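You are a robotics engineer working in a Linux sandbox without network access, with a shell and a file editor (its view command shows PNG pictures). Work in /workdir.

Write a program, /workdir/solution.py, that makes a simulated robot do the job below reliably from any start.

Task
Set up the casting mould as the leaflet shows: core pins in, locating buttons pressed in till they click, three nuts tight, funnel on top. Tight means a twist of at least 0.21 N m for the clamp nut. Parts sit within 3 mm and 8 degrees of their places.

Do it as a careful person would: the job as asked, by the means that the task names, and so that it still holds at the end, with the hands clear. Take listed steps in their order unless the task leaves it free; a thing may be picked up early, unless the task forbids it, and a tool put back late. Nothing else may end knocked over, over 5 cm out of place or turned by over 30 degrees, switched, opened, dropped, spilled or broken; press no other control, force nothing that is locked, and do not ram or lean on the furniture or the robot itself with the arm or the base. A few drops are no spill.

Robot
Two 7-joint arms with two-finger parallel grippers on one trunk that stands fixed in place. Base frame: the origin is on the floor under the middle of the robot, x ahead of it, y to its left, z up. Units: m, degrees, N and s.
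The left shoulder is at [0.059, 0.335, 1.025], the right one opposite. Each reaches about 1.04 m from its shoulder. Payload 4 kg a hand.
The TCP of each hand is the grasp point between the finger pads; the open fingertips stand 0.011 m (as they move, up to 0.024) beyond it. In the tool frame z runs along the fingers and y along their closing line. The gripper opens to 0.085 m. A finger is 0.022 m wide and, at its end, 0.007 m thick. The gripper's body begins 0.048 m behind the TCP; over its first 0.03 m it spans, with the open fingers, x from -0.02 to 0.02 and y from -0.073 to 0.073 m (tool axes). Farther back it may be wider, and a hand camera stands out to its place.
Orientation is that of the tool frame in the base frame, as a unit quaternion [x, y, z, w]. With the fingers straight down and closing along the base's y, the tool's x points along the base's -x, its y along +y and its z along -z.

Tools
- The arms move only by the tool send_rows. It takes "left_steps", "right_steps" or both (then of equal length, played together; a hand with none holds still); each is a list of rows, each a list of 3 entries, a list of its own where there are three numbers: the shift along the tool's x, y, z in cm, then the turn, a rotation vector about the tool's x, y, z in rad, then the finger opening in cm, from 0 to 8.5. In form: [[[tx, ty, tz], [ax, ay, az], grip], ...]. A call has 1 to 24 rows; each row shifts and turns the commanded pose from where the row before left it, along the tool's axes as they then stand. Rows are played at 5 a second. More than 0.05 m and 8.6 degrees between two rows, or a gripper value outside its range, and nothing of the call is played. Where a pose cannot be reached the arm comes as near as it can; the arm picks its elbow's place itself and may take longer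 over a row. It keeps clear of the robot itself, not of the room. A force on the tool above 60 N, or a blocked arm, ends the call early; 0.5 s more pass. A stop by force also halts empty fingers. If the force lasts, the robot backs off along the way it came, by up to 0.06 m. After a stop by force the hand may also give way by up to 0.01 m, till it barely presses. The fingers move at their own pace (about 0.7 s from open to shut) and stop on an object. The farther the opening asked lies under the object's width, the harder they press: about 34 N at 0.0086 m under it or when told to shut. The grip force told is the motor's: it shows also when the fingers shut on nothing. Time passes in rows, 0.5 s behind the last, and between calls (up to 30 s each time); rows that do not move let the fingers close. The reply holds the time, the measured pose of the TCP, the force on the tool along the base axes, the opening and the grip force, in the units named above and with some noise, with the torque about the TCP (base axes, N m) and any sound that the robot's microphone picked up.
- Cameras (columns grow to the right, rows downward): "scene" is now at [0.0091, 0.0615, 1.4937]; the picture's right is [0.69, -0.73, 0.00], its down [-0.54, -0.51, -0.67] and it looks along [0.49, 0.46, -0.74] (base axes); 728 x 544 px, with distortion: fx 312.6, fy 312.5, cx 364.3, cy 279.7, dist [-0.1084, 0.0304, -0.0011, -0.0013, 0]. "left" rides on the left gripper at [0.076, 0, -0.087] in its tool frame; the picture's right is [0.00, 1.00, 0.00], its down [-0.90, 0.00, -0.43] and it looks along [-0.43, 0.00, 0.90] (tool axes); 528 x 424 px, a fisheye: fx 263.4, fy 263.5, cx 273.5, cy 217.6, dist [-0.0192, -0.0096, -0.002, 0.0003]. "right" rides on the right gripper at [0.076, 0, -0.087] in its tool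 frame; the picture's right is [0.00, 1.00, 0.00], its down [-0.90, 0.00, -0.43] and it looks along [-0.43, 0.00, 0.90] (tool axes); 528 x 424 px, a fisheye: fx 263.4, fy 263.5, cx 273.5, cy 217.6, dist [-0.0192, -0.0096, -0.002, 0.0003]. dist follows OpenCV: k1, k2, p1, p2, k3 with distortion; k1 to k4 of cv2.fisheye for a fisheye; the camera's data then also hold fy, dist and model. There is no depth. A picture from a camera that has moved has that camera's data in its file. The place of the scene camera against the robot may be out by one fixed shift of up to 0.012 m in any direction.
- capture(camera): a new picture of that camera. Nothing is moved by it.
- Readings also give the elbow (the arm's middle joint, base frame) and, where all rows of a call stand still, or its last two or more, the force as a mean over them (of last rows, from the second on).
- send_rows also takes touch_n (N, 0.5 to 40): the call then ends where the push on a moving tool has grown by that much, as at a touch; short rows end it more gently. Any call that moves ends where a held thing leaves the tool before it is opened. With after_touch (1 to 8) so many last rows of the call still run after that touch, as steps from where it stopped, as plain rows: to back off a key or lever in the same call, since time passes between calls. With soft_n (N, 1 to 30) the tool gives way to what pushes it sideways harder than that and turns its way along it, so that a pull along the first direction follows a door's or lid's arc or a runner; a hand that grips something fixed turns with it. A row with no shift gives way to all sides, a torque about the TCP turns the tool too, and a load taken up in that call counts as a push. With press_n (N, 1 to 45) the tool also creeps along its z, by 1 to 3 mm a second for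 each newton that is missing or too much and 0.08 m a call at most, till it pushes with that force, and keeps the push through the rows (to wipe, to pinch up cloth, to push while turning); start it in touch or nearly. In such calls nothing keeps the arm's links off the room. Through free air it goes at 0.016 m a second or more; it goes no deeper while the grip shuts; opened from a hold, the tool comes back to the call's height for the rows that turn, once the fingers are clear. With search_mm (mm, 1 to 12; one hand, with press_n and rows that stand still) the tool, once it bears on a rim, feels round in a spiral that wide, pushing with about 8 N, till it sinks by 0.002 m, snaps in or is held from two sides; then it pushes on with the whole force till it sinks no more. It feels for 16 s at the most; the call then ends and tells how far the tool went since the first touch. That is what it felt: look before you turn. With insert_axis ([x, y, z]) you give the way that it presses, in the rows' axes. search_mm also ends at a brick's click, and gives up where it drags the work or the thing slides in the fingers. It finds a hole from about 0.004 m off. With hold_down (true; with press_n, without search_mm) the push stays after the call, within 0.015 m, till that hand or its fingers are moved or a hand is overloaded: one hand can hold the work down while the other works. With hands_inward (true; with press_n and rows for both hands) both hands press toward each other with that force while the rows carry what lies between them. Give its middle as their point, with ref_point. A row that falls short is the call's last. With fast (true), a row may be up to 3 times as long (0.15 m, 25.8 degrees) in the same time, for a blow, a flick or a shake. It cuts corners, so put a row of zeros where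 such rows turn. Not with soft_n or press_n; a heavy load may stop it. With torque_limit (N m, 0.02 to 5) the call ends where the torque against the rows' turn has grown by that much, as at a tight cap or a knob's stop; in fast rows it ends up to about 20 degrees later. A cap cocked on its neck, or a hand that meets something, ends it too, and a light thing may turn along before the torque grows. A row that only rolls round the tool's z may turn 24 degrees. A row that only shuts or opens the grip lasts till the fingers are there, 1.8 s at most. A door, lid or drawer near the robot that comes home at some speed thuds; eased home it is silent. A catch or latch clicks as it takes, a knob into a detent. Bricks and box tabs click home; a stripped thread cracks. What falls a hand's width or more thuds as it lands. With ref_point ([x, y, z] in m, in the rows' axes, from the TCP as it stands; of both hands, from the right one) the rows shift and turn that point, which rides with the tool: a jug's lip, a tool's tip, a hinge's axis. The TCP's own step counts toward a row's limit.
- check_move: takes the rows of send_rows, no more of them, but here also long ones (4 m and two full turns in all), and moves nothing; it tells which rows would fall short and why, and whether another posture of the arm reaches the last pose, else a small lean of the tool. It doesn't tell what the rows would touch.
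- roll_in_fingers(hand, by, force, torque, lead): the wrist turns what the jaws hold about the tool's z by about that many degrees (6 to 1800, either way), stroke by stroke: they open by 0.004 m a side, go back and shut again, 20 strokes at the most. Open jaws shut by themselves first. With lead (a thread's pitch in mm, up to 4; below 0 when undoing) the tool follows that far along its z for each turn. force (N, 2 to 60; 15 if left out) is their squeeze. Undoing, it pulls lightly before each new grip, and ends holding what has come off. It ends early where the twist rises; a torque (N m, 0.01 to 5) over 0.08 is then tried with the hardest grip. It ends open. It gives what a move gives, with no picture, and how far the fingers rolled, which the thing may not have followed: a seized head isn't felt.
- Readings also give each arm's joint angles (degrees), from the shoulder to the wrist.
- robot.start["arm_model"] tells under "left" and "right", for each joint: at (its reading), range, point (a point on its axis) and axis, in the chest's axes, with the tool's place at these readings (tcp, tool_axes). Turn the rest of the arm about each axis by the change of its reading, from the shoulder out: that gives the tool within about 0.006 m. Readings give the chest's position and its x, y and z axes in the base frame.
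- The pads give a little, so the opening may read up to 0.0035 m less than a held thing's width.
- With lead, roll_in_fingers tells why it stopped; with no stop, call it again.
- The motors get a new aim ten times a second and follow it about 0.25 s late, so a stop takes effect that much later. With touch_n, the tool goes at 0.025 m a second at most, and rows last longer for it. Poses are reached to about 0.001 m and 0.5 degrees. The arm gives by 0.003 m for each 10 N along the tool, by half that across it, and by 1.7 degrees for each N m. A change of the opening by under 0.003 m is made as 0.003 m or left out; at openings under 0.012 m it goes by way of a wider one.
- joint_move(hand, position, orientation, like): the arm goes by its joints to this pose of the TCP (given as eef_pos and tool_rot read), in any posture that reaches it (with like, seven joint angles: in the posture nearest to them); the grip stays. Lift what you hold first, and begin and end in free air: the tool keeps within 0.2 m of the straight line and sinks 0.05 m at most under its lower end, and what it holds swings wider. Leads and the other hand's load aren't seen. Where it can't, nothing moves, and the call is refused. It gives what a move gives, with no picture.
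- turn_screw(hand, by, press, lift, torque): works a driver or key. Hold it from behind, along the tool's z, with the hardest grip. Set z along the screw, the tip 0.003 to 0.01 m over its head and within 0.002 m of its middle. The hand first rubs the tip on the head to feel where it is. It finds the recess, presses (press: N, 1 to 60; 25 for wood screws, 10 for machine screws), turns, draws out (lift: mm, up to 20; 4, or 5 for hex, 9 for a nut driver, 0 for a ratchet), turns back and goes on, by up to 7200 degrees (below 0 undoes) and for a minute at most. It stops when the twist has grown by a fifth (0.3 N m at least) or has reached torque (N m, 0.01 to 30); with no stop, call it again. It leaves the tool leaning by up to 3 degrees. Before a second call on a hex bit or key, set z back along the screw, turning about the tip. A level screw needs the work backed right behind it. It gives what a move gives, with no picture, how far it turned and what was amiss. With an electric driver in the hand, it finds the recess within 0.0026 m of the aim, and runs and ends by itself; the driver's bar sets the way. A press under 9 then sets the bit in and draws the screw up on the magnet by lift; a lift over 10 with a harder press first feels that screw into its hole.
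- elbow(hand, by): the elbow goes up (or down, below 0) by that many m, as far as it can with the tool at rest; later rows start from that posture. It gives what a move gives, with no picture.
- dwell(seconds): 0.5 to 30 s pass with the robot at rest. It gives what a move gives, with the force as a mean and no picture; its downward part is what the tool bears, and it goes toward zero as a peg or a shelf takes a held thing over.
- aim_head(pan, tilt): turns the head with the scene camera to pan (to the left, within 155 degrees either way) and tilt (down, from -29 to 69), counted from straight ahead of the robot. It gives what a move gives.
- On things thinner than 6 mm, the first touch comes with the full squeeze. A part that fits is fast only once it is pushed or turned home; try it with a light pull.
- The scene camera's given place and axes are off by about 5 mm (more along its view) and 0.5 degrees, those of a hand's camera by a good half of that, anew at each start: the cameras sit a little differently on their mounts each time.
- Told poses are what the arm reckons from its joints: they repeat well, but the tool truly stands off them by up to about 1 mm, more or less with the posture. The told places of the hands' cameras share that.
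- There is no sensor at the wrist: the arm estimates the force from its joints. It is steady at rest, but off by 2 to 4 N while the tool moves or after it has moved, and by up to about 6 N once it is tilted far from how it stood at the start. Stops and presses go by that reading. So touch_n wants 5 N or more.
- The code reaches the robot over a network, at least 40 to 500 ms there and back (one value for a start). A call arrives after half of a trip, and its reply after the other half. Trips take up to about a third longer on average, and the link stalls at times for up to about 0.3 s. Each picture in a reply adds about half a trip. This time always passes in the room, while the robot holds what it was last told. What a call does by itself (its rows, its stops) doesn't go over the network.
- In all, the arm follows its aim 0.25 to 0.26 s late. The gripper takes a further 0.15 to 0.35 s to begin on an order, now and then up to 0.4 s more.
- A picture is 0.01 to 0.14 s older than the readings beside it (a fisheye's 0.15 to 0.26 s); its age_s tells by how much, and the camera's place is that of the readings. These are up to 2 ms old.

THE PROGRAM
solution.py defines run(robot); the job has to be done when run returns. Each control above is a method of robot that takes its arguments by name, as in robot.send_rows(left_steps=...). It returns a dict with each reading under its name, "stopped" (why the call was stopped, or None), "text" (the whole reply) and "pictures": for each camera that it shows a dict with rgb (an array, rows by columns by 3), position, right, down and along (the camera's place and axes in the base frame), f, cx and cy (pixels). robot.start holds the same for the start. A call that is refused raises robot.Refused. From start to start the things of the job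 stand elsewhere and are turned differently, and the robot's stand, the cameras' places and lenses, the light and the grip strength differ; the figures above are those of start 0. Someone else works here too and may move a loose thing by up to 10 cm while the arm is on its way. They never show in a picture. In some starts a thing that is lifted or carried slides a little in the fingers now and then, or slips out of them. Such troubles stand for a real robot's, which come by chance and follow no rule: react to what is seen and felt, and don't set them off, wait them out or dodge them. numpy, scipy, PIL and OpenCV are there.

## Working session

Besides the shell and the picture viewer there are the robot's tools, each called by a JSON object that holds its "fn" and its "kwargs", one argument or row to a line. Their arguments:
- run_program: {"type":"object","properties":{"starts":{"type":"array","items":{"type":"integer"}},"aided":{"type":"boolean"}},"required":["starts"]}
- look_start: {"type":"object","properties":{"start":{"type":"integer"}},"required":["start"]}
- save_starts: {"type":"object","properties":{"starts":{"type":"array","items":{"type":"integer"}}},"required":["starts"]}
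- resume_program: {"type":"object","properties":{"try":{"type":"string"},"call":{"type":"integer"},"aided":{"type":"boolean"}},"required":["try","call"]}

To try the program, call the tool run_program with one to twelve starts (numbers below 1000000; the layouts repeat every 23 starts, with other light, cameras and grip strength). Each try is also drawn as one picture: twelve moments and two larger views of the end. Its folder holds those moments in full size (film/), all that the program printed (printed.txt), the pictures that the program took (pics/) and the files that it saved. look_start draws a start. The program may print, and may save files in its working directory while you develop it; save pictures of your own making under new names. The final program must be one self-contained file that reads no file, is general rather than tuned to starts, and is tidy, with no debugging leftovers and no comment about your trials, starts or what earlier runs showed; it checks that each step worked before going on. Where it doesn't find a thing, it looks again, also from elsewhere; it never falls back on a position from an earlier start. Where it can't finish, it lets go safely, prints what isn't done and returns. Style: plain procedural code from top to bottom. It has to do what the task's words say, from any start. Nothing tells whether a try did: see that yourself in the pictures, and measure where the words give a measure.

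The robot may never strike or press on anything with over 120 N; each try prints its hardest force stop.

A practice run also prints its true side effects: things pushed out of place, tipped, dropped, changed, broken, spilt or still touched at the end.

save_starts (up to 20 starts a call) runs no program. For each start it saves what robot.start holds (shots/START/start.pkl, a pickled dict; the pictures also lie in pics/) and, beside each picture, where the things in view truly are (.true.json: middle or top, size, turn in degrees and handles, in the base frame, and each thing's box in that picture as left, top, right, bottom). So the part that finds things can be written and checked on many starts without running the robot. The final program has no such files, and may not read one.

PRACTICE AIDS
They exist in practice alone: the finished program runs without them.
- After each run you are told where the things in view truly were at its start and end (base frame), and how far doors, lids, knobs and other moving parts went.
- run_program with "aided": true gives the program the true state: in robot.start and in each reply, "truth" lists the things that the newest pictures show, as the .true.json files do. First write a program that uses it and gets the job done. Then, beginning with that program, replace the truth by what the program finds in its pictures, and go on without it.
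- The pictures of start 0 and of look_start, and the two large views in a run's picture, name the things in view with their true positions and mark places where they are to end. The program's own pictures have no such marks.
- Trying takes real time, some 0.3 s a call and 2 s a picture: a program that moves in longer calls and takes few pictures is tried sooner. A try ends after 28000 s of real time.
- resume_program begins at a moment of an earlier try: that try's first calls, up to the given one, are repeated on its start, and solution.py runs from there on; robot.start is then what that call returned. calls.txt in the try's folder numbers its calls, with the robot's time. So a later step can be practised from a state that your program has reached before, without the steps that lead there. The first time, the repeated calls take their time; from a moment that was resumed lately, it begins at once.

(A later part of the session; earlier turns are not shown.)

{"fn": "run_program", "kwargs": {
  "starts": [23,24,25,26,28,31,32,34,37,41],
  "aided": true
}}

```text
start 23: the program crashed; ended at 748 s after 447 calls; force stops 0; side effects: none; picture: runs/035_start23/film.png
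truly, at the start (base frame, m): mould table middle [0.535, 0.39, 0.907], turned -90.0 degrees; lower mould half middle [0.435, 0.56, 0.878], turned -70.0 degrees; core pin middle [0.491, 0.682, 0.882], turned 27.0 degrees; core pin middle [0.343, 0.394, 0.882], turned 158.0 degrees; core pin middle [0.567, 0.273, 0.882], turned -144.0 degrees; upper mould half middle [0.613, 0.57, 0.878], turned -105.0 degrees; clamp plate middle [0.402, 0.736, 0.874], turned -86.0 degrees; pouring funnel middle [0.687, 0.324, 0.893], turned -88.0 degrees; locating button middle [0.442, 0.337, 0.877], turned -152.0 degrees; locating button middle [0.356, 0.28, 0.877], turned -23.0 degrees; locating button middle [0.626, 0.235, 0.877], turned 142.0 degrees; clamp nut middle [0.774, 0.33, 0.877], turned -98.0 degrees; clamp nut middle [0.762, 0.266, 0.877], turned -150.0 degrees; clamp nut middle [0.475, 0.272, 0.877], turned -137.0 degrees; fan setting middle [0.581, -0.1, 0.807], turned -90.0 degrees
truly, at the end (base frame, m): mould table middle [0.535, 0.39, 0.907], turned -90.0 degrees; lower mould half middle [0.535, 0.39, 0.892], turned -90.0 degrees; core pin middle [0.5, 0.39, 0.903], turned 86.0 degrees; core pin middle [0.554, 0.359, 0.903], turned 24.0 degrees; core pin middle [0.553, 0.422, 0.903], turned -114.0 degrees; upper mould half middle [0.613, 0.57, 0.878], turned -105.0 degrees; clamp plate middle [0.402, 0.736, 0.874], turned -86.0 degrees; pouring funnel middle [0.687, 0.324, 0.893], turned -88.0 degrees; locating button middle [0.574, 0.39, 0.903], turned 134.0 degrees; locating button middle [0.501, 0.517, 0.88], turned 75.0 degrees; locating button middle [0.484, 0.592, 0.88], turned 95.0 degrees; clamp nut middle [0.774, 0.33, 0.877], turned -98.0 degrees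; clamp nut middle [0.762, 0.266, 0.877], turned -150.0 degrees; clamp nut middle [0.475, 0.272, 0.877], turned -137.0 degrees; top drawer middle [0.543, 0.53, 0.738], slid to 0.0 (shut 0.0, open 0.445); leaflet middle [0.801, 0.6, 1.003], turned -90.0 degrees
truly, parts that move: top drawer slides from 0 (shut) to 445 (open) mm: 0 at the start, 0 to 0 on the way, 0 at the end; second drawer slides from 0 (shut) to 445 (open) mm: 0 at the start, 0 to 0 on the way, 0 at the end
  0.1] yaw -171.0 tilt 90 
  p65 hand button 0.37 [-1.  -0.1 -0. ] turn [0. 0. 0.] true-m [0.7 0.8 0.1] yaw -171.0 tilt 90 sq-0.0 w12.9
  p67 plan button 0.50 [484.4 591.5 879.2]  ('seat', 'left', [75.0, 0.0, 0.0, 0.0], 120, '0.2') true-m [-0.4  0.5  0.8] yaw 95.0 tilt 0 t=635
  p68 hover button 0.49 [-1.  -0.1 -0. ] turn [ 0.  0. -0.] true-m [0.7 0.5 0.8] yaw 95.0 tilt 0 
  p68 hand button 0.49 [ 0.2 -0.   0. ] turn [0. 0. 0.] true-m [-0.1  0.5  0.8] yaw 95.0 tilt 0 sq0.0 w12.9
button 2: no clear way for the left hand
  p69 sits button 0.32 [-1.  1.  3.] turn [0. 0. 0.] true-m [ 59.1 -34.6  -2.2] yaw 134.0 tilt 0 
  p69 down -11.0 []
  p69 down -11.1 []
  p69 down -9.9 []
button 2: the button does not click
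  p71 plan button 0.40 [484.1 591.7 879.2]  ('seat', 'left', [210.0, 0.0, 0.0, 0.0], 120, '0.2') true-m [-0.1  1.3  0.8] yaw 95.0 tilt 0 t=696
  p72 hover button 0.47 [ 1.1  0.3 -0. ] turn [-0.  0. -0.] true-m [-1.2  1.   0.8] yaw 95.0 tilt 0 
  p72 hand button 0.47 [ 0.1 -0.1  0. ] turn [0. 0. 0.] true-m [-0.6  1.3  0.8] yaw 95.0 tilt 0 sq-0.0 w13.3
button 2: no clear way for the left hand
  p73 sits button 0.30 [-1.  1. -2.] turn [0. 0. 0.] true-m [ 59.1 -34.6   2.8] yaw 134.0 tilt 0 
  p73 down -11.2 []
  p73 down -10.5 []
  p73 down -10.1 []
button 2: the button does not click
Traceback (most recent call last):
  File "solution.py", line 1940, in install
    press_home(seat)
    ~~~~~~~~~~^^^^^^
  File "solution.py", line 1828, in press_home
    raise Trouble("the button does not click")
<run_path>.Trouble: the button does not click

During handling of the above exception, another exception occurred:

Traceback (most recent call last):
  File "solution.py", line 2036, in run
    try: _run(robot)
         ~~~~^^^^^^^
  File "solution.py", line 1973, in run
    install(*steps[0])
    ~~~~~~~^^^^^^^^^^^
  File "solution.py", line 2030, in install
    save('%s%d'%(kind,index)); return _install(kind,index)
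                                      ~~~~~~~~^^^^^^^^^^^^
  File "solution.py", line 1959, in install
    recover()
    ~~~~~~~^^
  File "solution.py", line 2042, in recover
    if TROUBLES[0]>MAXT[0]: raise SystemError('too many troubles')
                            ^^^^^^^^^^^^^^^^^^^^^^^^^^^^^^^^^^^^^^
SystemError: too many troubles

start 24: the program crashed; ended at 1694 s after 691 calls; force stops 0; side effects: mould funnel is still touched; picture: runs/035_start24/film.png
truly, at the start (base frame, m): mould table middle [0.39, -0.535, 0.907], turned 180.0 degrees; lower mould half middle [0.56, -0.435, 0.878], turned -160.0 degrees; core pin middle [0.759, -0.408, 0.882], turned 125.0 degrees; core pin middle [0.273, -0.516, 0.882], turned 97.0 degrees; core pin middle [0.247, -0.388, 0.882], turned -159.0 degrees; upper mould half middle [0.57, -0.613, 0.878], turned 165.0 degrees; clamp plate middle [0.778, -0.555, 0.874], turned -119.0 degrees; pouring funnel middle [0.304, -0.694, 0.893], turned -89.0 degrees; locating button middle [0.692, -0.435, 0.877], turned -77.0 degrees; locating button middle [0.242, -0.444, 0.877], turned -144.0 degrees; locating button middle [0.281, -0.45, 0.877], turned -90.0 degrees; clamp nut middle [0.42, -0.653, 0.877], turned -180.0 degrees; clamp nut middle [0.289, -0.408, 0.877], turned 178.0 degrees; clamp nut middle [0.343, -0.839, 0.877], turned 74.0 degrees
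truly, at the end (base frame, m): mould table middle [0.39, -0.535, 0.907], turned 180.0 degrees; lower mould half middle [0.39, -0.535, 0.892], turned 60.0 degrees; core pin middle [0.39, -0.5, 0.903], turned 96.0 degrees; core pin middle [0.359, -0.553, 0.903], turned -173.0 degrees; core pin middle [0.422, -0.553, 0.903], turned 96.0 degrees; upper mould half middle [0.39, -0.534, 0.908], turned 180.0 degrees; clamp plate middle [0.379, -0.529, 0.92], turned 60.0 degrees; pouring funnel middle [0.39, -0.536, 0.961], turned 122.0 degrees; locating button middle [0.356, -0.516, 0.903], turned -73.0 degrees; locating button middle [0.424, -0.515, 0.903], turned 61.0 degrees; locating button middle [0.39, -0.574, 0.903], turned -172.0 degrees; clamp nut middle [0.445, -0.503, 0.931], turned -118.0 degrees; clamp nut middle [0.334, -0.503, 0.931], turned 139.0 degrees; clamp nut middle [0.39, -0.599, 0.931], turned 173.0 degrees; top drawer middle [0.53, -0.543, 0.738], slid to 0.0 (shut 0.0, open 0.445); leaflet middle [0.6, -0.801, 1.003], turned 180.0 degrees
truly, parts that move: top drawer slides from 0 (shut) to 445 (open) mm: 0 at the start, 0 to 0 on the way, 0 at the end; second drawer slides from 0 (shut) to 445 (open) mm: 0 at the start, 0 to 0 on the way, 0 at the end
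0. ] turn [ 0.  0. -0.] true-m [-0.7 -0.5 -0.3] yaw -89.0 tilt 0 
  p104 hand funnel 0.71 [-0.  -0.1  0. ] turn [0. 0. 0.] true-m [-0.7 -0.5 -0.3] yaw -89.0 tilt 0 sq-0.0 w54.1
  p105 mould plate 0.37 [-0.5 -2.8  0. ] turn [ 0.  -0.   0.1] true-m [-11.    6.8  -0.3] yaw 60.0 tilt 0 
funnel 1: the mould is not where it was
  p107 mould plate 0.85 [ 0.3 -2.4  0. ] turn [-0.  -0.   0.3] true-m [-11.8   6.4  -0.3] yaw 60.0 tilt 0 
  p108 sits funnel 0.21 [-1. -1. -1.] turn [0. 0. 0.] true-m [ -85.8 -156.6  -39.3] yaw -88.0 tilt 0 
  p109 sits funnel 0.18 [-1. -1. -2.] turn [0. 0. 0.] true-m [ -85.8 -156.6  -38.3] yaw -88.0 tilt 0 
  p110 plan funnel 0.84 [ 304.2 -693.6  893.3]  ('seat', 'right', [180.0, 0.0, 0.0, 0.0], 30, '0.2') true-m [-0.2  0.6 -0.3] yaw -88.0 tilt 0 t=1670
  p111 hover funnel 0.76 [ 0.1 -0.4 -0. ] turn [ 0. -0.  0.] true-m [-0.2  1.1 -0.3] yaw -88.0 tilt 0 
  p111 hand funnel 0.76 [-0.  -0.1  0. ] turn [0. 0. 0.] true-m [-0.2  1.2 -0.3] yaw -88.0 tilt 0 sq0.0 w54.1
  p112 mould plate 0.41 [-0.2 -0.   0. ] turn [ 0.  -0.  -0.1] true-m [-11.6   6.5  -0.3] yaw 60.0 tilt 0 
funnel 1: the mould is not where it was
Traceback (most recent call last):
  File "solution.py", line 1953, in install
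    put_in(thing, index, move)
    ~~~~~~^^^^^^^^^^^^^^^^^^^^
  File "solution.py", line 1777, in put_in
    lower_into_seat(hand, index, move.yaw)
    ~~~~~~~~~~~~~~~^^^^^^^^^^^^^^^^^^^^^^^
  File "solution.py", line 1750, in lower_into_seat
    raise Trouble("the mould is not where it was")
<run_path>.Trouble: the mould is not where it was

During handling of the above exception, another exception occurred:

Traceback (most recent call last):
  File "solution.py", line 2036, in run
    try: _run(robot)
         ~~~~^^^^^^^
  File "solution.py", line 1973, in run
    install(*steps[0])
    ~~~~~~~^^^^^^^^^^^
  File "solution.py", line 2030, in install
    save('%s%d'%(kind,index)); return _install(kind,index)
                                      ~~~~~~~~^^^^^^^^^^^^
  File "solution.py", line 1959, in install
    recover()
    ~~~~~~~^^
  File "solution.py", line 2042, in recover
    if TROUBLES[0]>MAXT[0]: raise SystemError('too many troubles')
                            ^^^^^^^^^^^^^^^^^^^^^^^^^^^^^^^^^^^^^^
SystemError: too many troubles

start 25: the program ran to its end; ended at 1785 s after 770 calls; force stops 0; side effects: none; picture: runs/035_start25/film.png
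truly, at the start (base frame, m): mould table middle [0.619, -0.138, 0.907], turned -135.0 degrees; lower mould half middle [0.668, 0.053, 0.878], turned -115.0 degrees; core pin middle [0.89, 0.078, 0.882], turned -139.0 degrees; core pin middle [0.458, -0.138, 0.882], turned -109.0 degrees; core pin middle [0.428, -0.122, 0.882], turned 105.0 degrees; upper mould half middle [0.801, -0.065, 0.878], turned -150.0 degrees; clamp plate middle [0.776, 0.193, 0.874], turned -137.0 degrees; pouring funnel middle [0.725, -0.366, 0.893], turned -35.0 degrees; locating button middle [0.512, -0.199, 0.877], turned 21.0 degrees; locating button middle [0.398, -0.102, 0.877], turned 97.0 degrees; locating button middle [0.49, -0.094, 0.888], turned -135.0 degrees; clamp nut middle [0.438, -0.043, 0.877], turned -55.0 degrees; clamp nut middle [0.599, -0.282, 0.877], turned -67.0 degrees; clamp nut middle [0.708, -0.273, 0.877], turned -55.0 degrees
truly, at the end (base frame, m): mould table middle [0.619, -0.138, 0.907], turned -135.0 degrees; lower mould half middle [0.618, -0.138, 0.892], turned 105.0 degrees; core pin middle [0.652, -0.129, 0.903], turned 129.0 degrees; upper mould half middle [0.618, -0.138, 0.908], turned -135.0 degrees; clamp plate middle [0.622, -0.124, 0.92], turned -15.0 degrees; pouring funnel middle [0.619, -0.138, 0.933], turned -22.0 degrees; locating button middle [0.628, -0.101, 0.903], turned 59.0 degrees; clamp nut middle [0.557, -0.154, 0.931], turned -30.0 degrees; clamp nut middle [0.664, -0.183, 0.931], turned -18.0 degrees; clamp nut middle [0.635, -0.076, 0.931], turned -54.0 degrees; fan setting middle [0.305, -0.517, 0.807], turned -135.0 degrees
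truly, parts that move: top drawer slides from 0 (shut) to 445 (open) mm: 0 at the start, 0 to 0 on the way, 0 at the end; second drawer slides from 0 (shut) to 445 (open) mm: 0 at the start, 0 to 0 on the way, 0 at the end
1 sits funnel 0.25 [-1. -1. -1.] turn [0. 0. 0.] true-m [ 107.7 -227.9  -39.2] yaw -35.0 tilt 0 
  p102 sits funnel 0.17 [-1. -1. -1.] turn [0. 0. 0.] true-m [ 107.7 -227.9  -39.2] yaw -35.0 tilt 0 
  p103 plan funnel 0.84 [ 725.6 -367.8  893.2]  ('seat', 'right', [60.0, 10.0, 0.0, 0.0], 75, '0.3') true-m [ 0.4  0.8 -0.2] yaw -35.0 tilt 0 t=1625
  p104 hover funnel 0.74 [0.  1.2 0. ] turn [ 0. -0.  0.] true-m [ 0.4 -0.4 -0.2] yaw -35.0 tilt 0 
  p104 hand funnel 0.74 [ 0.1 -0.1  0. ] turn [0. 0. 0.] true-m [ 0.2 -0.4 -0.2] yaw -35.0 tilt 0 sq-0.0 w53.6
  p105 mould plate 0.43 [-0.3  0.8  0. ] turn [-0. -0.  0.] true-m [ 3.  13.3 -0.2] yaw -15.0 tilt 0 
funnel 1: the mould is not where it was
  p107 mould plate 0.87 [0.1 0.8 0. ] turn [ 0.  -0.  -0.2] true-m [ 2.6 13.3 -0.2] yaw -15.0 tilt 0 
  p108 sits funnel 0.17 [ 0. -1. -2.] turn [0. 0. 0.] true-m [ 106.6 -227.7  -38.2] yaw -36.0 tilt 0 
  p109 sits funnel 0.20 [ 0.  1. 14.] turn [0. 0. 0.] true-m [ 106.6 -229.7  -54.2] yaw -36.0 tilt 0 
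  p110 plan funnel 0.83 [ 726.3 -366.8  893.2]  ('seat', 'right', [285.0, 0.0, 0.0, 0.0], 195, '0.4') true-m [-0.3  0.8 -0.2] yaw -36.0 tilt 0 t=1676
  p111 hover funnel 0.74 [1.1 0.7 0. ] turn [ 0. -0. -0.] true-m [-1.4  0.1 -0.2] yaw -36.0 tilt 0 
  p111 hand funnel 0.74 [ 0.1  0.  -0. ] turn [0. 0. 0.] true-m [-1.5  0.1 -0.2] yaw -36.0 tilt 0 sq-0.0 w53.3
  p112 mould plate 0.35 [ 0.4 -1.4  0. ] turn [ 0.  -0.   0.2] true-m [ 2.2 14.7 -0.2] yaw -15.0 tilt 0 
funnel 1: the mould is not where it was
  p114 mould plate 0.88 [ 0.7 -0.1 -0. ] turn [0. 0. 0.] true-m [ 1.9 13.4 -0.2] yaw -15.0 tilt 0 
  p115 sits funnel 0.19 [ 1. -1. 12.] turn [0. 0. 0.] true-m [ 104.9 -227.6  -52.2] yaw -35.0 tilt 0 
  p116 sits funnel 0.18 [-1. -1.  5.] turn [0. 0. 0.] true-m [ 106.9 -227.6  -45.2] yaw -35.0 tilt 0 
  p121 plan funnel 0.56 [ 763.  -457.3  893.2]  ('seat', 'right', [300.0, 20.0, 0.0, 0.0], 315, '0.5') true-m [-2.   1.3 -0.2] yaw -36.0 tilt 0 t=1743
  p122 hover funnel 0.48 [-0.6 -0.1  0. ] turn [ 0.  0. -0.] true-m [-1.4  1.4 -0.2] yaw -36.0 tilt 0 
  p122 hand funnel 0.48 [0.2 0.1 0. ] turn [0. 0. 0.] true-m [-1.7  1.2 -0.2] yaw -36.0 tilt 0 sq-0.0 w53.6
  p123 mould plate 0.52 [0. 0. 0.] turn [-0.  -0.  -0.1] true-m [ 1.8 13.4 -0.2] yaw -15.0 tilt 0 
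  p123 over funnel 0.48 [-0.1  0.1 20.3] turn [-0.1  0.4 60.2]  
  p123 down 3.5 [array([0.7, 1.3, 0.6])]
  p124 sits funnel 0.85 [ 0. -1.  0.] turn [0. 0. 0.] true-m [-1.2  0.4 -0.2] yaw -22.0 tilt 0 
The mould is set up.

start 26: the program crashed; ended at 816 s after 434 calls; force stops 0; side effects: none; picture: runs/035_start26/film.png
truly, at the start (base frame, m): mould table middle [0.619, -0.138, 0.907], turned -135.0 degrees; lower mould half middle [0.668, 0.053, 0.878], turned -115.0 degrees; core pin middle [0.421, -0.1, 0.882], turned -109.0 degrees; core pin middle [0.534, -0.24, 0.882], turned 147.0 degrees; core pin middle [0.459, -0.142, 0.882], turned -40.0 degrees; upper mould half middle [0.801, -0.065, 0.878], turned -150.0 degrees; clamp plate middle [0.844, 0.147, 0.874], turned -32.0 degrees; pouring funnel middle [0.626, -0.295, 0.893], turned -136.0 degrees; locating button middle [0.524, -0.199, 0.877], turned 41.0 degrees; locating button middle [0.577, -0.252, 0.877], turned -119.0 degrees; locating button middle [0.486, -0.173, 0.877], turned 83.0 degrees; clamp nut middle [0.692, -0.267, 0.877], turned -99.0 degrees; clamp nut middle [0.715, -0.354, 0.877], turned -141.0 degrees; clamp nut middle [0.781, -0.41, 0.877], turned 64.0 degrees
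truly, at the end (base frame, m): mould table middle [0.619, -0.138, 0.907], turned -135.0 degrees; lower mould half middle [0.619, -0.137, 0.892], turned 105.0 degrees; core pin middle [0.654, -0.128, 0.903], turned 101.0 degrees; core pin middle [0.61, -0.172, 0.903], turned 162.0 degrees; core pin middle [0.593, -0.112, 0.903], turned -85.0 degrees; upper mould half middle [0.801, -0.065, 0.878], turned -150.0 degrees; clamp plate middle [0.844, 0.147, 0.874], turned -32.0 degrees; pouring funnel middle [0.626, -0.295, 0.893], turned -136.0 degrees; locating button middle [0.629, -0.1, 0.903], turned -46.0 degrees; locating button middle [0.647, -0.165, 0.903], turned 45.0 degrees; clamp nut middle [0.692, -0.267, 0.877], turned -99.0 degrees; clamp nut middle [0.715, -0.354, 0.877], turned -141.0 degrees; clamp nut middle [0.781, -0.41, 0.877], turned 64.0 degrees; top drawer middle [0.723, -0.044, 0.738], slid to 0.0 (shut 0.0, open 0.445)
truly, parts that move: top drawer slides from 0 (shut) to 445 (open) mm: 0 at the start, 0 to 0 on the way, 0 at the end; second drawer slides from 0 (shut) to 445 (open) mm: 0 at the start, 0 to 0 on the way, 0 at the end
  ('seat', 'right', [60.0, 0.0, 0.0, 0.0], 75, '0.2') true-m [-0.  -0.1 -0.5] yaw -61.0 tilt 0 t=586
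  p60 hover button 0.38 [-2.3  0.3 -0. ] turn [ 0. -0.  0.] true-m [ 2.2 -0.4 -0.5] yaw -61.0 tilt 0 
  p60 hand button 0.38 [ 0. -0. -0.] turn [0. 0. 0.] true-m [ 0.9 -0.2 -0.5] yaw -61.0 tilt 0 sq-0.0 w13.3
  p61 mould lower 0.71 [-0.6  0.3 -0. ] turn [-0.   0.   0.1] true-m [ 0.5 -1.2 -0.7] yaw 105.0 tilt 0 
  p61 over button 0.38 [-0.3  0.2 13.2] turn [-0.1 -0.2 59.7]  
  p61 down 1.4 [array([ 0.3, -1. ,  1.9])]
   ! 332 send_rows snap stopped in row 8 (right hand): the force on the tool changed by as much as was asked; the commanded pose now lies on the row's line, as far along as the tool got
  p62 sits button 0.49 [ 0. -1.  3.] turn [0. 0. 0.] true-m [ 0.5 -0.9 -3.5] yaw -46.0 tilt 0 
[saved button2 at t=625.70]
button 3: no loose button was where it had been seen
  p84 plan button 0.56 [458.2 -65.5 880.5]  None true-m [170.8 -34.5  22.5] yaw -46.0 tilt 0 t=796
button 3: no hand can take the button
  p86 plan button 0.53 [458.9 -65.8 880.5]  None true-m [170.1 -34.2  22.5] yaw -46.0 tilt 0 t=806
button 3: no hand can take the button
  p88 plan button 0.64 [457.6 -64.7 880.5]  None true-m [171.4 -35.3  22.5] yaw -46.0 tilt 0 t=816
button 3: no hand can take the button
Traceback (most recent call last):
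  File "solution.py", line 1951, in install
    make_room(thing)
    ~~~~~~~~~^^^^^^^
  File "solution.py", line 1666, in make_room
    raise Trouble("no hand can take the %s" % thing.kind)
<run_path>.Trouble: no hand can take the button

During handling of the above exception, another exception occurred:

Traceback (most recent call last):
  File "solution.py", line 2036, in run
    try: _run(robot)
         ~~~~^^^^^^^
  File "solution.py", line 1973, in run
    install(*steps[0])
    ~~~~~~~^^^^^^^^^^^
  File "solution.py", line 2030, in install
    save('%s%d'%(kind,index)); return _install(kind,index)
                                      ~~~~~~~~^^^^^^^^^^^^
  File "solution.py", line 1959, in install
    recover()
    ~~~~~~~^^
  File "solution.py", line 2042, in recover
    if TROUBLES[0]>MAXT[0]: raise SystemError('too many troubles')
                            ^^^^^^^^^^^^^^^^^^^^^^^^^^^^^^^^^^^^^^
SystemError: too many troubles

start 28: the program crashed; ended at 1987 s after 777 calls; force stops 0; side effects: mould funnel is still touched; picture: runs/035_start28/film.png
truly, at the start (base frame, m): mould table middle [0.619, -0.138, 0.907], turned -135.0 degrees; lower mould half middle [0.668, 0.053, 0.878], turned -115.0 degrees; core pin middle [0.424, -0.093, 0.882], turned -6.0 degrees; core pin middle [0.502, 0.01, 0.882], turned -127.0 degrees; core pin middle [0.443, -0.144, 0.882], turned 121.0 degrees; upper mould half middle [0.801, -0.065, 0.878], turned -150.0 degrees; clamp plate middle [0.782, 0.2, 0.874], turned -140.0 degrees; pouring funnel middle [0.664, -0.303, 0.893], turned 127.0 degrees; locating button middle [0.565, -0.059, 0.877], turned 65.0 degrees; locating button middle [0.493, -0.163, 0.877], turned 11.0 degrees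; locating button middle [0.4, -0.124, 0.877], turned -61.0 degrees; clamp nut middle [0.57, -0.254, 0.877], turned -167.0 degrees; clamp nut middle [0.739, -0.353, 0.877], turned -170.0 degrees; clamp nut middle [0.695, -0.389, 0.877], turned 22.0 degrees
truly, at the end (base frame, m): mould table middle [0.619, -0.138, 0.907], turned -135.0 degrees; lower mould half middle [0.618, -0.138, 0.892], turned 105.0 degrees; core pin middle [0.652, -0.129, 0.903], turned -154.0 degrees; core pin middle [0.609, -0.174, 0.903], turned -90.0 degrees; core pin middle [0.592, -0.113, 0.903], turned 31.0 degrees; upper mould half middle [0.618, -0.138, 0.908], turned 105.0 degrees; clamp plate middle [0.622, -0.124, 0.92], turned -15.0 degrees; pouring funnel middle [0.619, -0.137, 0.961], turned 165.0 degrees; locating button middle [0.628, -0.101, 0.903], turned -95.0 degrees; clamp nut middle [0.664, -0.183, 0.931], turned -125.0 degrees; clamp nut middle [0.635, -0.076, 0.931], turned -179.0 degrees; clamp nut middle [0.557, -0.154, 0.931], turned 114.0 degrees; top drawer middle [0.723, -0.044, 0.738], slid to 0.0 (shut 0.0, open 0.445); leaflet middle [0.949, -0.186, 1.003], turned -135.0 degrees; second drawer middle [0.723, -0.044, 0.592], slid to 0.0 (shut 0.0, open 0.445)
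truly, parts that move: top drawer slides from 0 (shut) to 445 (open) mm: 0 at the start, 0 to 0 on the way, 0 at the end; second drawer slides from 0 (shut) to 445 (open) mm: 0 at the start, 0 to 0 on the way, 0 at the end
r funnel 0.72 [0.1 0.  0. ] turn [0. 0. 0.] true-m [-0.8  0.1  0. ] yaw 120.0 tilt 0 
  p116 hand funnel 0.72 [ 0.  0. -0.] turn [0. 0. 0.] true-m [-0.8  0.   0. ] yaw 120.0 tilt 0 sq-0.0 w51.9
  p117 mould plate 0.48 [0.1 0.1 0. ] turn [ 0.  -0.   0.2] true-m [ 3.1 13.6  0. ] yaw -15.0 tilt 0 
funnel 1: the mould is not where it was
  p119 mould plate 0.88 [0.2 0.1 0. ] turn [-0.  0. -0.] true-m [ 3.  13.7  0. ] yaw -15.0 tilt 0 
  p120 sits funnel 0.17 [-1.  1. -2.] turn [0. 0. 0.] true-m [  47.  -164.3  -38. ] yaw 120.0 tilt 0 
  p121 sits funnel 0.16 [-0.5 -1.   6. ] turn [0. 0. 0.] true-m [  46.5 -162.3  -46. ] yaw 120.0 tilt 0 
  p122 plan funnel 0.85 [ 665.7 -301.8  893. ]  ('seat', 'right', [90.0, 0.0, 0.0, 0.0], 135, '0.2') true-m [-0.7  0.8  0. ] yaw 120.0 tilt 0 t=1961
  p123 hover funnel 0.74 [-1.4 -0.1 -0. ] turn [-0. -0.  0.] true-m [0.7 1.  0. ] yaw 120.0 tilt 0 
  p123 hand funnel 0.74 [ 0.3  0.  -0. ] turn [0. 0. 0.] true-m [0.4 1.  0. ] yaw 120.0 tilt 0 sq-0.0 w53.9
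  p124 mould plate 0.44 [-1.1 -0.4  0. ] turn [-0.  -0.   0.3] true-m [ 4.1 14.1  0. ] yaw -15.0 tilt 0 
funnel 1: the mould is not where it was
Traceback (most recent call last):
  File "solution.py", line 1953, in install
    put_in(thing, index, move)
    ~~~~~~^^^^^^^^^^^^^^^^^^^^
  File "solution.py", line 1777, in put_in
    lower_into_seat(hand, index, move.yaw)
    ~~~~~~~~~~~~~~~^^^^^^^^^^^^^^^^^^^^^^^
  File "solution.py", line 1750, in lower_into_seat
    raise Trouble("the mould is not where it was")
<run_path>.Trouble: the mould is not where it was

During handling of the above exception, another exception occurred:

Traceback (most recent call last):
  File "solution.py", line 2036, in run
    try: _run(robot)
         ~~~~^^^^^^^
  File "solution.py", line 1973, in run
    install(*steps[0])
    ~~~~~~~^^^^^^^^^^^
  File "solution.py", line 2030, in install
    save('%s%d'%(kind,index)); return _install(kind,index)
                                      ~~~~~~~~^^^^^^^^^^^^
  File "solution.py", line 1959, in install
    recover()
    ~~~~~~~^^
  File "solution.py", line 2042, in recover
    if TROUBLES[0]>MAXT[0]: raise SystemError('too many troubles')
                            ^^^^^^^^^^^^^^^^^^^^^^^^^^^^^^^^^^^^^^
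SystemError: too many troubles

start 31: the program crashed; ended at 2064 s after 819 calls; force stops 0; side effects: mould funnel is still touched; picture: runs/035_start31/film.png
truly, at the start (base frame, m): mould table middle [0.6, -0.167, 0.907], turned -135.0 degrees; lower mould half middle [0.668, 0.053, 0.878], turned -115.0 degrees; core pin middle [0.47, -0.021, 0.882], turned 87.0 degrees; core pin middle [0.499, 0.034, 0.882], turned -9.0 degrees; core pin middle [0.703, -0.26, 0.882], turned -106.0 degrees; upper mould half middle [0.801, -0.066, 0.878], turned -150.0 degrees; clamp plate middle [0.765, 0.184, 0.874], turned -140.0 degrees; pouring funnel middle [0.658, -0.305, 0.893], turned 35.0 degrees; locating button middle [0.466, -0.139, 0.877], turned -44.0 degrees; locating button middle [0.4, -0.066, 0.877], turned -29.0 degrees; clamp nut middle [0.415, -0.115, 0.877], turned 91.0 degrees; clamp nut middle [0.737, -0.193, 0.877], turned 113.0 degrees; clamp nut middle [0.753, -0.352, 0.877], turned -111.0 degrees; fan setting middle [0.305, -0.517, 0.807], turned -135.0 degrees
truly, at the end (base frame, m): mould table middle [0.6, -0.167, 0.907], turned -135.0 degrees; lower mould half middle [0.6, -0.167, 0.892], turned 105.0 degrees; core pin middle [0.575, -0.141, 0.903], turned -3.0 degrees; upper mould half middle [0.6, -0.167, 0.908], turned -135.0 degrees; clamp plate middle [0.61, -0.177, 0.92], turned -135.0 degrees; pouring funnel middle [0.601, -0.167, 0.961], turned 94.0 degrees; clamp nut middle [0.616, -0.105, 0.931], turned -58.0 degrees; clamp nut middle [0.645, -0.213, 0.931], turned 58.0 degrees; clamp nut middle [0.538, -0.184, 0.931], turned 17.0 degrees; top drawer middle [0.723, -0.045, 0.738], slid to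 0.0 (shut 0.0, open 0.445); leaflet middle [0.955, -0.177, 1.003], turned -135.0 degrees; second drawer middle [0.723, -0.045, 0.592], slid to 0.0 (shut 0.0, open 0.445)
truly, parts that move: top drawer slides from 0 (shut) to 445 (open) mm: 0 at the start, 0 to 0 on the way, 0 at the end; second drawer slides from 0 (shut) to 445 (open) mm: 0 at the start, 0 to 0 on the way, 0 at the end
  0.3 -0. ] turn [ 0.  0. -0.] true-m [-0.3 -0.6  0.1] yaw 35.0 tilt 0 
  p126 hand funnel 0.71 [-0. -0.  0.] turn [0. 0. 0.] true-m [-0.3 -0.5  0.1] yaw 35.0 tilt 0 sq0.0 w53.2
  p127 mould plate 0.48 [ 0.4 -0.2  0. ] turn [ 0.  -0.  -0.1] true-m [ 9.7 -9.9  0.1] yaw -135.0 tilt 0 
funnel 1: the mould is not where it was
  p129 mould plate 0.88 [ 0.5 -0.  -0. ] turn [-0.   0.  -0.1] true-m [  9.6 -10.1   0.1] yaw -135.0 tilt 0 
  p130 sits funnel 0.20 [-1.  1. -1.] turn [0. 0. 0.] true-m [  59.6 -139.1  -38.9] yaw 35.0 tilt 0 
  p131 sits funnel 0.18 [ 1.  1. -1.] turn [0. 0. 0.] true-m [  57.6 -139.1  -38.9] yaw 35.0 tilt 0 
  p132 plan funnel 0.86 [ 659.7 -304.6  892.9]  ('seat', 'right', [255.0, 0.0, 0.0, 0.0], 315, '0.1') true-m [-0.7 -0.4  0.1] yaw 35.0 tilt 0 t=2043
  p133 hover funnel 0.79 [ 0.2  0.3 -0. ] turn [ 0. -0.  0.] true-m [-0.8 -0.7  0.1] yaw 35.0 tilt 0 
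  p133 hand funnel 0.79 [-0.4  0.1 -0. ] turn [0. 0. 0.] true-m [-0.5 -0.8  0.1] yaw 35.0 tilt 0 sq0.0 w53.2
  p134 mould plate 0.42 [-0.2  0.1  0. ] turn [ 0.  -0.   0.1] true-m [  9.8 -10.2   0.1] yaw -135.0 tilt 0 
funnel 1: the mould is not where it was
Traceback (most recent call last):
  File "solution.py", line 1953, in install
    put_in(thing, index, move)
    ~~~~~~^^^^^^^^^^^^^^^^^^^^
  File "solution.py", line 1777, in put_in
    lower_into_seat(hand, index, move.yaw)
    ~~~~~~~~~~~~~~~^^^^^^^^^^^^^^^^^^^^^^^
  File "solution.py", line 1750, in lower_into_seat
    raise Trouble("the mould is not where it was")
<run_path>.Trouble: the mould is not where it was

During handling of the above exception, another exception occurred:

Traceback (most recent call last):
  File "solution.py", line 2036, in run
    try: _run(robot)
         ~~~~^^^^^^^
  File "solution.py", line 1973, in run
    install(*steps[0])
    ~~~~~~~^^^^^^^^^^^
  File "solution.py", line 2030, in install
    save('%s%d'%(kind,index)); return _install(kind,index)
                                      ~~~~~~~~^^^^^^^^^^^^
  File "solution.py", line 1959, in install
    recover()
    ~~~~~~~^^
  File "solution.py", line 2042, in recover
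    if TROUBLES[0]>MAXT[0]: raise SystemError('too many troubles')
                            ^^^^^^^^^^^^^^^^^^^^^^^^^^^^^^^^^^^^^^
SystemError: too many troubles

start 32: the program crashed; ended at 2008 s after 805 calls; force stops 0; side effects: mould funnel is still touched; picture: runs/035_start32/film.png
truly, at the start (base frame, m): mould table middle [0.599, -0.121, 0.907], turned -134.0 degrees; lower mould half middle [0.668, 0.053, 0.878], turned -115.0 degrees; core pin middle [0.435, -0.112, 0.882], turned -11.0 degrees; core pin middle [0.49, -0.001, 0.882], turned 38.0 degrees; core pin middle [0.396, -0.078, 0.882], turned 83.0 degrees; upper mould half middle [0.801, -0.066, 0.878], turned -150.0 degrees; clamp plate middle [0.787, 0.21, 0.874], turned 36.0 degrees; pouring funnel middle [0.641, -0.261, 0.893], turned -135.0 degrees; locating button middle [0.679, -0.223, 0.877], turned 141.0 degrees; locating button middle [0.428, -0.054, 0.877], turned 86.0 degrees; locating button middle [0.487, -0.172, 0.877], turned -127.0 degrees; clamp nut middle [0.723, -0.308, 0.877], turned -26.0 degrees; clamp nut middle [0.75, -0.389, 0.877], turned -34.0 degrees; clamp nut middle [0.663, -0.342, 0.877], turned 92.0 degrees
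truly, at the end (base frame, m): mould table middle [0.599, -0.121, 0.907], turned -134.0 degrees; lower mould half middle [0.598, -0.121, 0.892], turned 105.0 degrees; core pin middle [0.633, -0.111, 0.903], turned -155.0 degrees; core pin middle [0.589, -0.155, 0.903], turned 8.0 degrees; upper mould half middle [0.598, -0.121, 0.908], turned -134.0 degrees; clamp plate middle [0.585, -0.125, 0.92], turned 106.0 degrees; pouring funnel middle [0.598, -0.12, 0.962], turned 60.0 degrees; clamp nut middle [0.644, -0.166, 0.931], turned -178.0 degrees; clamp nut middle [0.537, -0.138, 0.931], turned 102.0 degrees; clamp nut middle [0.614, -0.059, 0.931], turned 73.0 degrees; top drawer middle [0.723, -0.045, 0.738], slid to 0.0 (shut 0.0, open 0.445); leaflet middle [0.955, -0.177, 1.003], turned -135.0 degrees; second drawer middle [0.723, -0.045, 0.592], slid to 0.0 (shut 0.0, open 0.445)
truly, parts that move: top drawer slides from 0 (shut) to 445 (open) mm: 0 at the start, 0 to 0 on the way, 0 at the end; second drawer slides from 0 (shut) to 445 (open) mm: 0 at the start, 0 to 0 on the way, 0 at the end
9  0. ] turn [ 0.  0. -0.] true-m [0.8 0.3 0.3] yaw -135.0 tilt 0 
  p120 hand funnel 0.74 [-0.  0.  0.] turn [0. 0. 0.] true-m [0.9 0.3 0.3] yaw -135.0 tilt 0 sq-0.0 w54.0
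  p121 mould plate 0.44 [-0.9 -0.1  0. ] turn [ 0.   0.  -0.3] true-m [-12.4  -3.    0.3] yaw 106.0 tilt 0 
funnel 1: the mould is not where it was
  p123 mould plate 0.86 [-0.8  0.4  0. ] turn [ 0.  -0.  -0.3] true-m [-12.6  -3.5   0.3] yaw 106.0 tilt 0 
  p124 sits funnel 0.15 [-1. -1.  9.] turn [0. 0. 0.] true-m [  45.4 -138.5  -48.7] yaw -135.0 tilt 0 
  p125 sits funnel 0.17 [-0.5 -1.   8. ] turn [0. 0. 0.] true-m [  44.9 -138.5  -47.7] yaw -135.0 tilt 0 
  p126 plan funnel 0.86 [ 641.5 -262.6  892.7]  ('seat', 'right', [300.0, 0.0, 0.0, 0.0], 135, '0.1') true-m [0.5 1.6 0.3] yaw -135.0 tilt 0 t=1981
  p127 hover funnel 0.71 [0.7 0.8 0. ] turn [ 0.  0. -0.] true-m [-0.2  0.8  0.3] yaw -135.0 tilt 0 
  p127 hand funnel 0.71 [ 0.5  0.3 -0. ] turn [0. 0. 0.] true-m [-0.7  0.5  0.3] yaw -135.0 tilt 0 sq-0.0 w52.0
  p128 mould plate 0.46 [ 0.2 -0.4  0. ] turn [-0.  0.  0.] true-m [-12.8  -3.1   0.3] yaw 106.0 tilt 0 
funnel 1: the mould is not where it was
Traceback (most recent call last):
  File "solution.py", line 1953, in install
    put_in(thing, index, move)
    ~~~~~~^^^^^^^^^^^^^^^^^^^^
  File "solution.py", line 1777, in put_in
    lower_into_seat(hand, index, move.yaw)
    ~~~~~~~~~~~~~~~^^^^^^^^^^^^^^^^^^^^^^^
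  File "solution.py", line 1750, in lower_into_seat
    raise Trouble("the mould is not where it was")
<run_path>.Trouble: the mould is not where it was

During handling of the above exception, another exception occurred:

Traceback (most recent call last):
  File "solution.py", line 2036, in run
    try: _run(robot)
         ~~~~^^^^^^^
  File "solution.py", line 1973, in run
    install(*steps[0])
    ~~~~~~~^^^^^^^^^^^
  File "solution.py", line 2030, in install
    save('%s%d'%(kind,index)); return _install(kind,index)
                                      ~~~~~~~~^^^^^^^^^^^^
  File "solution.py", line 1959, in install
    recover()
    ~~~~~~~^^
  File "solution.py", line 2042, in recover
    if TROUBLES[0]>MAXT[0]: raise SystemError('too many troubles')
                            ^^^^^^^^^^^^^^^^^^^^^^^^^^^^^^^^^^^^^^
SystemError: too many troubles

start 34: the program ran to its end; ended at 1880 s after 777 calls; force stops 0; side effects: none; picture: runs/035_start34/film.png
truly, at the start (base frame, m): mould table middle [0.595, -0.132, 0.907], turned -140.0 degrees; lower mould half middle [0.668, 0.053, 0.878], turned -115.0 degrees; core pin middle [0.441, -0.151, 0.882], turned -96.0 degrees; core pin middle [0.588, -0.302, 0.882], turned -105.0 degrees; core pin middle [0.733, -0.209, 0.882], turned 124.0 degrees; upper mould half middle [0.801, -0.065, 0.878], turned -150.0 degrees; clamp plate middle [0.859, 0.136, 0.874], turned -129.0 degrees; pouring funnel middle [0.739, -0.413, 0.893], turned 121.0 degrees; locating button middle [0.412, -0.075, 0.877], turned 40.0 degrees; locating button middle [0.418, -0.122, 0.877], turned -138.0 degrees; locating button middle [0.518, 0.025, 0.877], turned 141.0 degrees; clamp nut middle [0.788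, -0.354, 0.877], turned -133.0 degrees; clamp nut middle [0.635, -0.322, 0.877], turned 172.0 degrees; clamp nut middle [0.688, -0.243, 0.877], turned -160.0 degrees; fan setting middle [0.305, -0.517, 0.807], turned -135.0 degrees
truly, at the end (base frame, m): mould table middle [0.595, -0.132, 0.907], turned -140.0 degrees; lower mould half middle [0.595, -0.132, 0.892], turned 100.0 degrees; upper mould half middle [0.595, -0.132, 0.908], turned -140.0 degrees; clamp plate middle [0.6, -0.119, 0.92], turned -20.0 degrees; pouring funnel middle [0.737, -0.415, 0.893], turned 120.0 degrees; locating button middle [0.608, -0.096, 0.903], turned 108.0 degrees; clamp nut middle [0.532, -0.143, 0.931], turned -22.0 degrees; clamp nut middle [0.617, -0.072, 0.931], turned 177.0 degrees; clamp nut middle [0.636, -0.181, 0.931], turned -175.0 degrees; fan setting middle [0.305, -0.517, 0.807], turned -135.0 degrees
truly, parts that move: top drawer slides from 0 (shut) to 445 (open) mm: 0 at the start, 0 to 0 on the way, 0 at the end; second drawer slides from 0 (shut) to 445 (open) mm: 0 at the start, 0 to 0 on the way, 0 at the end
ked for 55.0 ['fingers rolled: 55.0', 'strokes: 2', 'stopped: the twist at the wrist rose to the torque asked for']
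[saved funnel0 at t=1711.40]
  p103 plan funnel 0.85 [ 738.5 -414.3  892.9]  ('seat', 'right', [120.0, -10.0, 0.0, 0.0], 135, '0.3') true-m [0.5 1.3 0.1] yaw 121.0 tilt 0 t=1715
  p104 hover funnel 0.84 [-0.4  0.5  0. ] turn [-0.  0. -0.] true-m [0.9 0.8 0.1] yaw 121.0 tilt 0 
  p104 hand funnel 0.84 [-0.2 -0.1  0. ] turn [0. 0. 0.] true-m [1.1 0.9 0.1] yaw 121.0 tilt 0 sq-0.0 w54.0
  p105 mould plate 0.29 [0.4 0.5 0. ] turn [-0.  -0.  -0.1] true-m [ 5.  13.4  0.1] yaw -20.0 tilt 0 
funnel 1: the mould is not where it was
  p107 mould plate 0.86 [-0.2  0.4  0. ] turn [ 0.  -0.   0.2] true-m [ 5.6 13.5  0.1] yaw -20.0 tilt 0 
  p108 sits funnel 0.23 [-0.5 -1.  -2. ] turn [0. 0. 0.] true-m [ 144.1 -280.5  -37.9] yaw 121.0 tilt 0 
  p109 sits funnel 0.18 [-0.5 -0.5 -2. ] turn [0. 0. 0.] true-m [ 144.1 -281.   -37.9] yaw 121.0 tilt 0 
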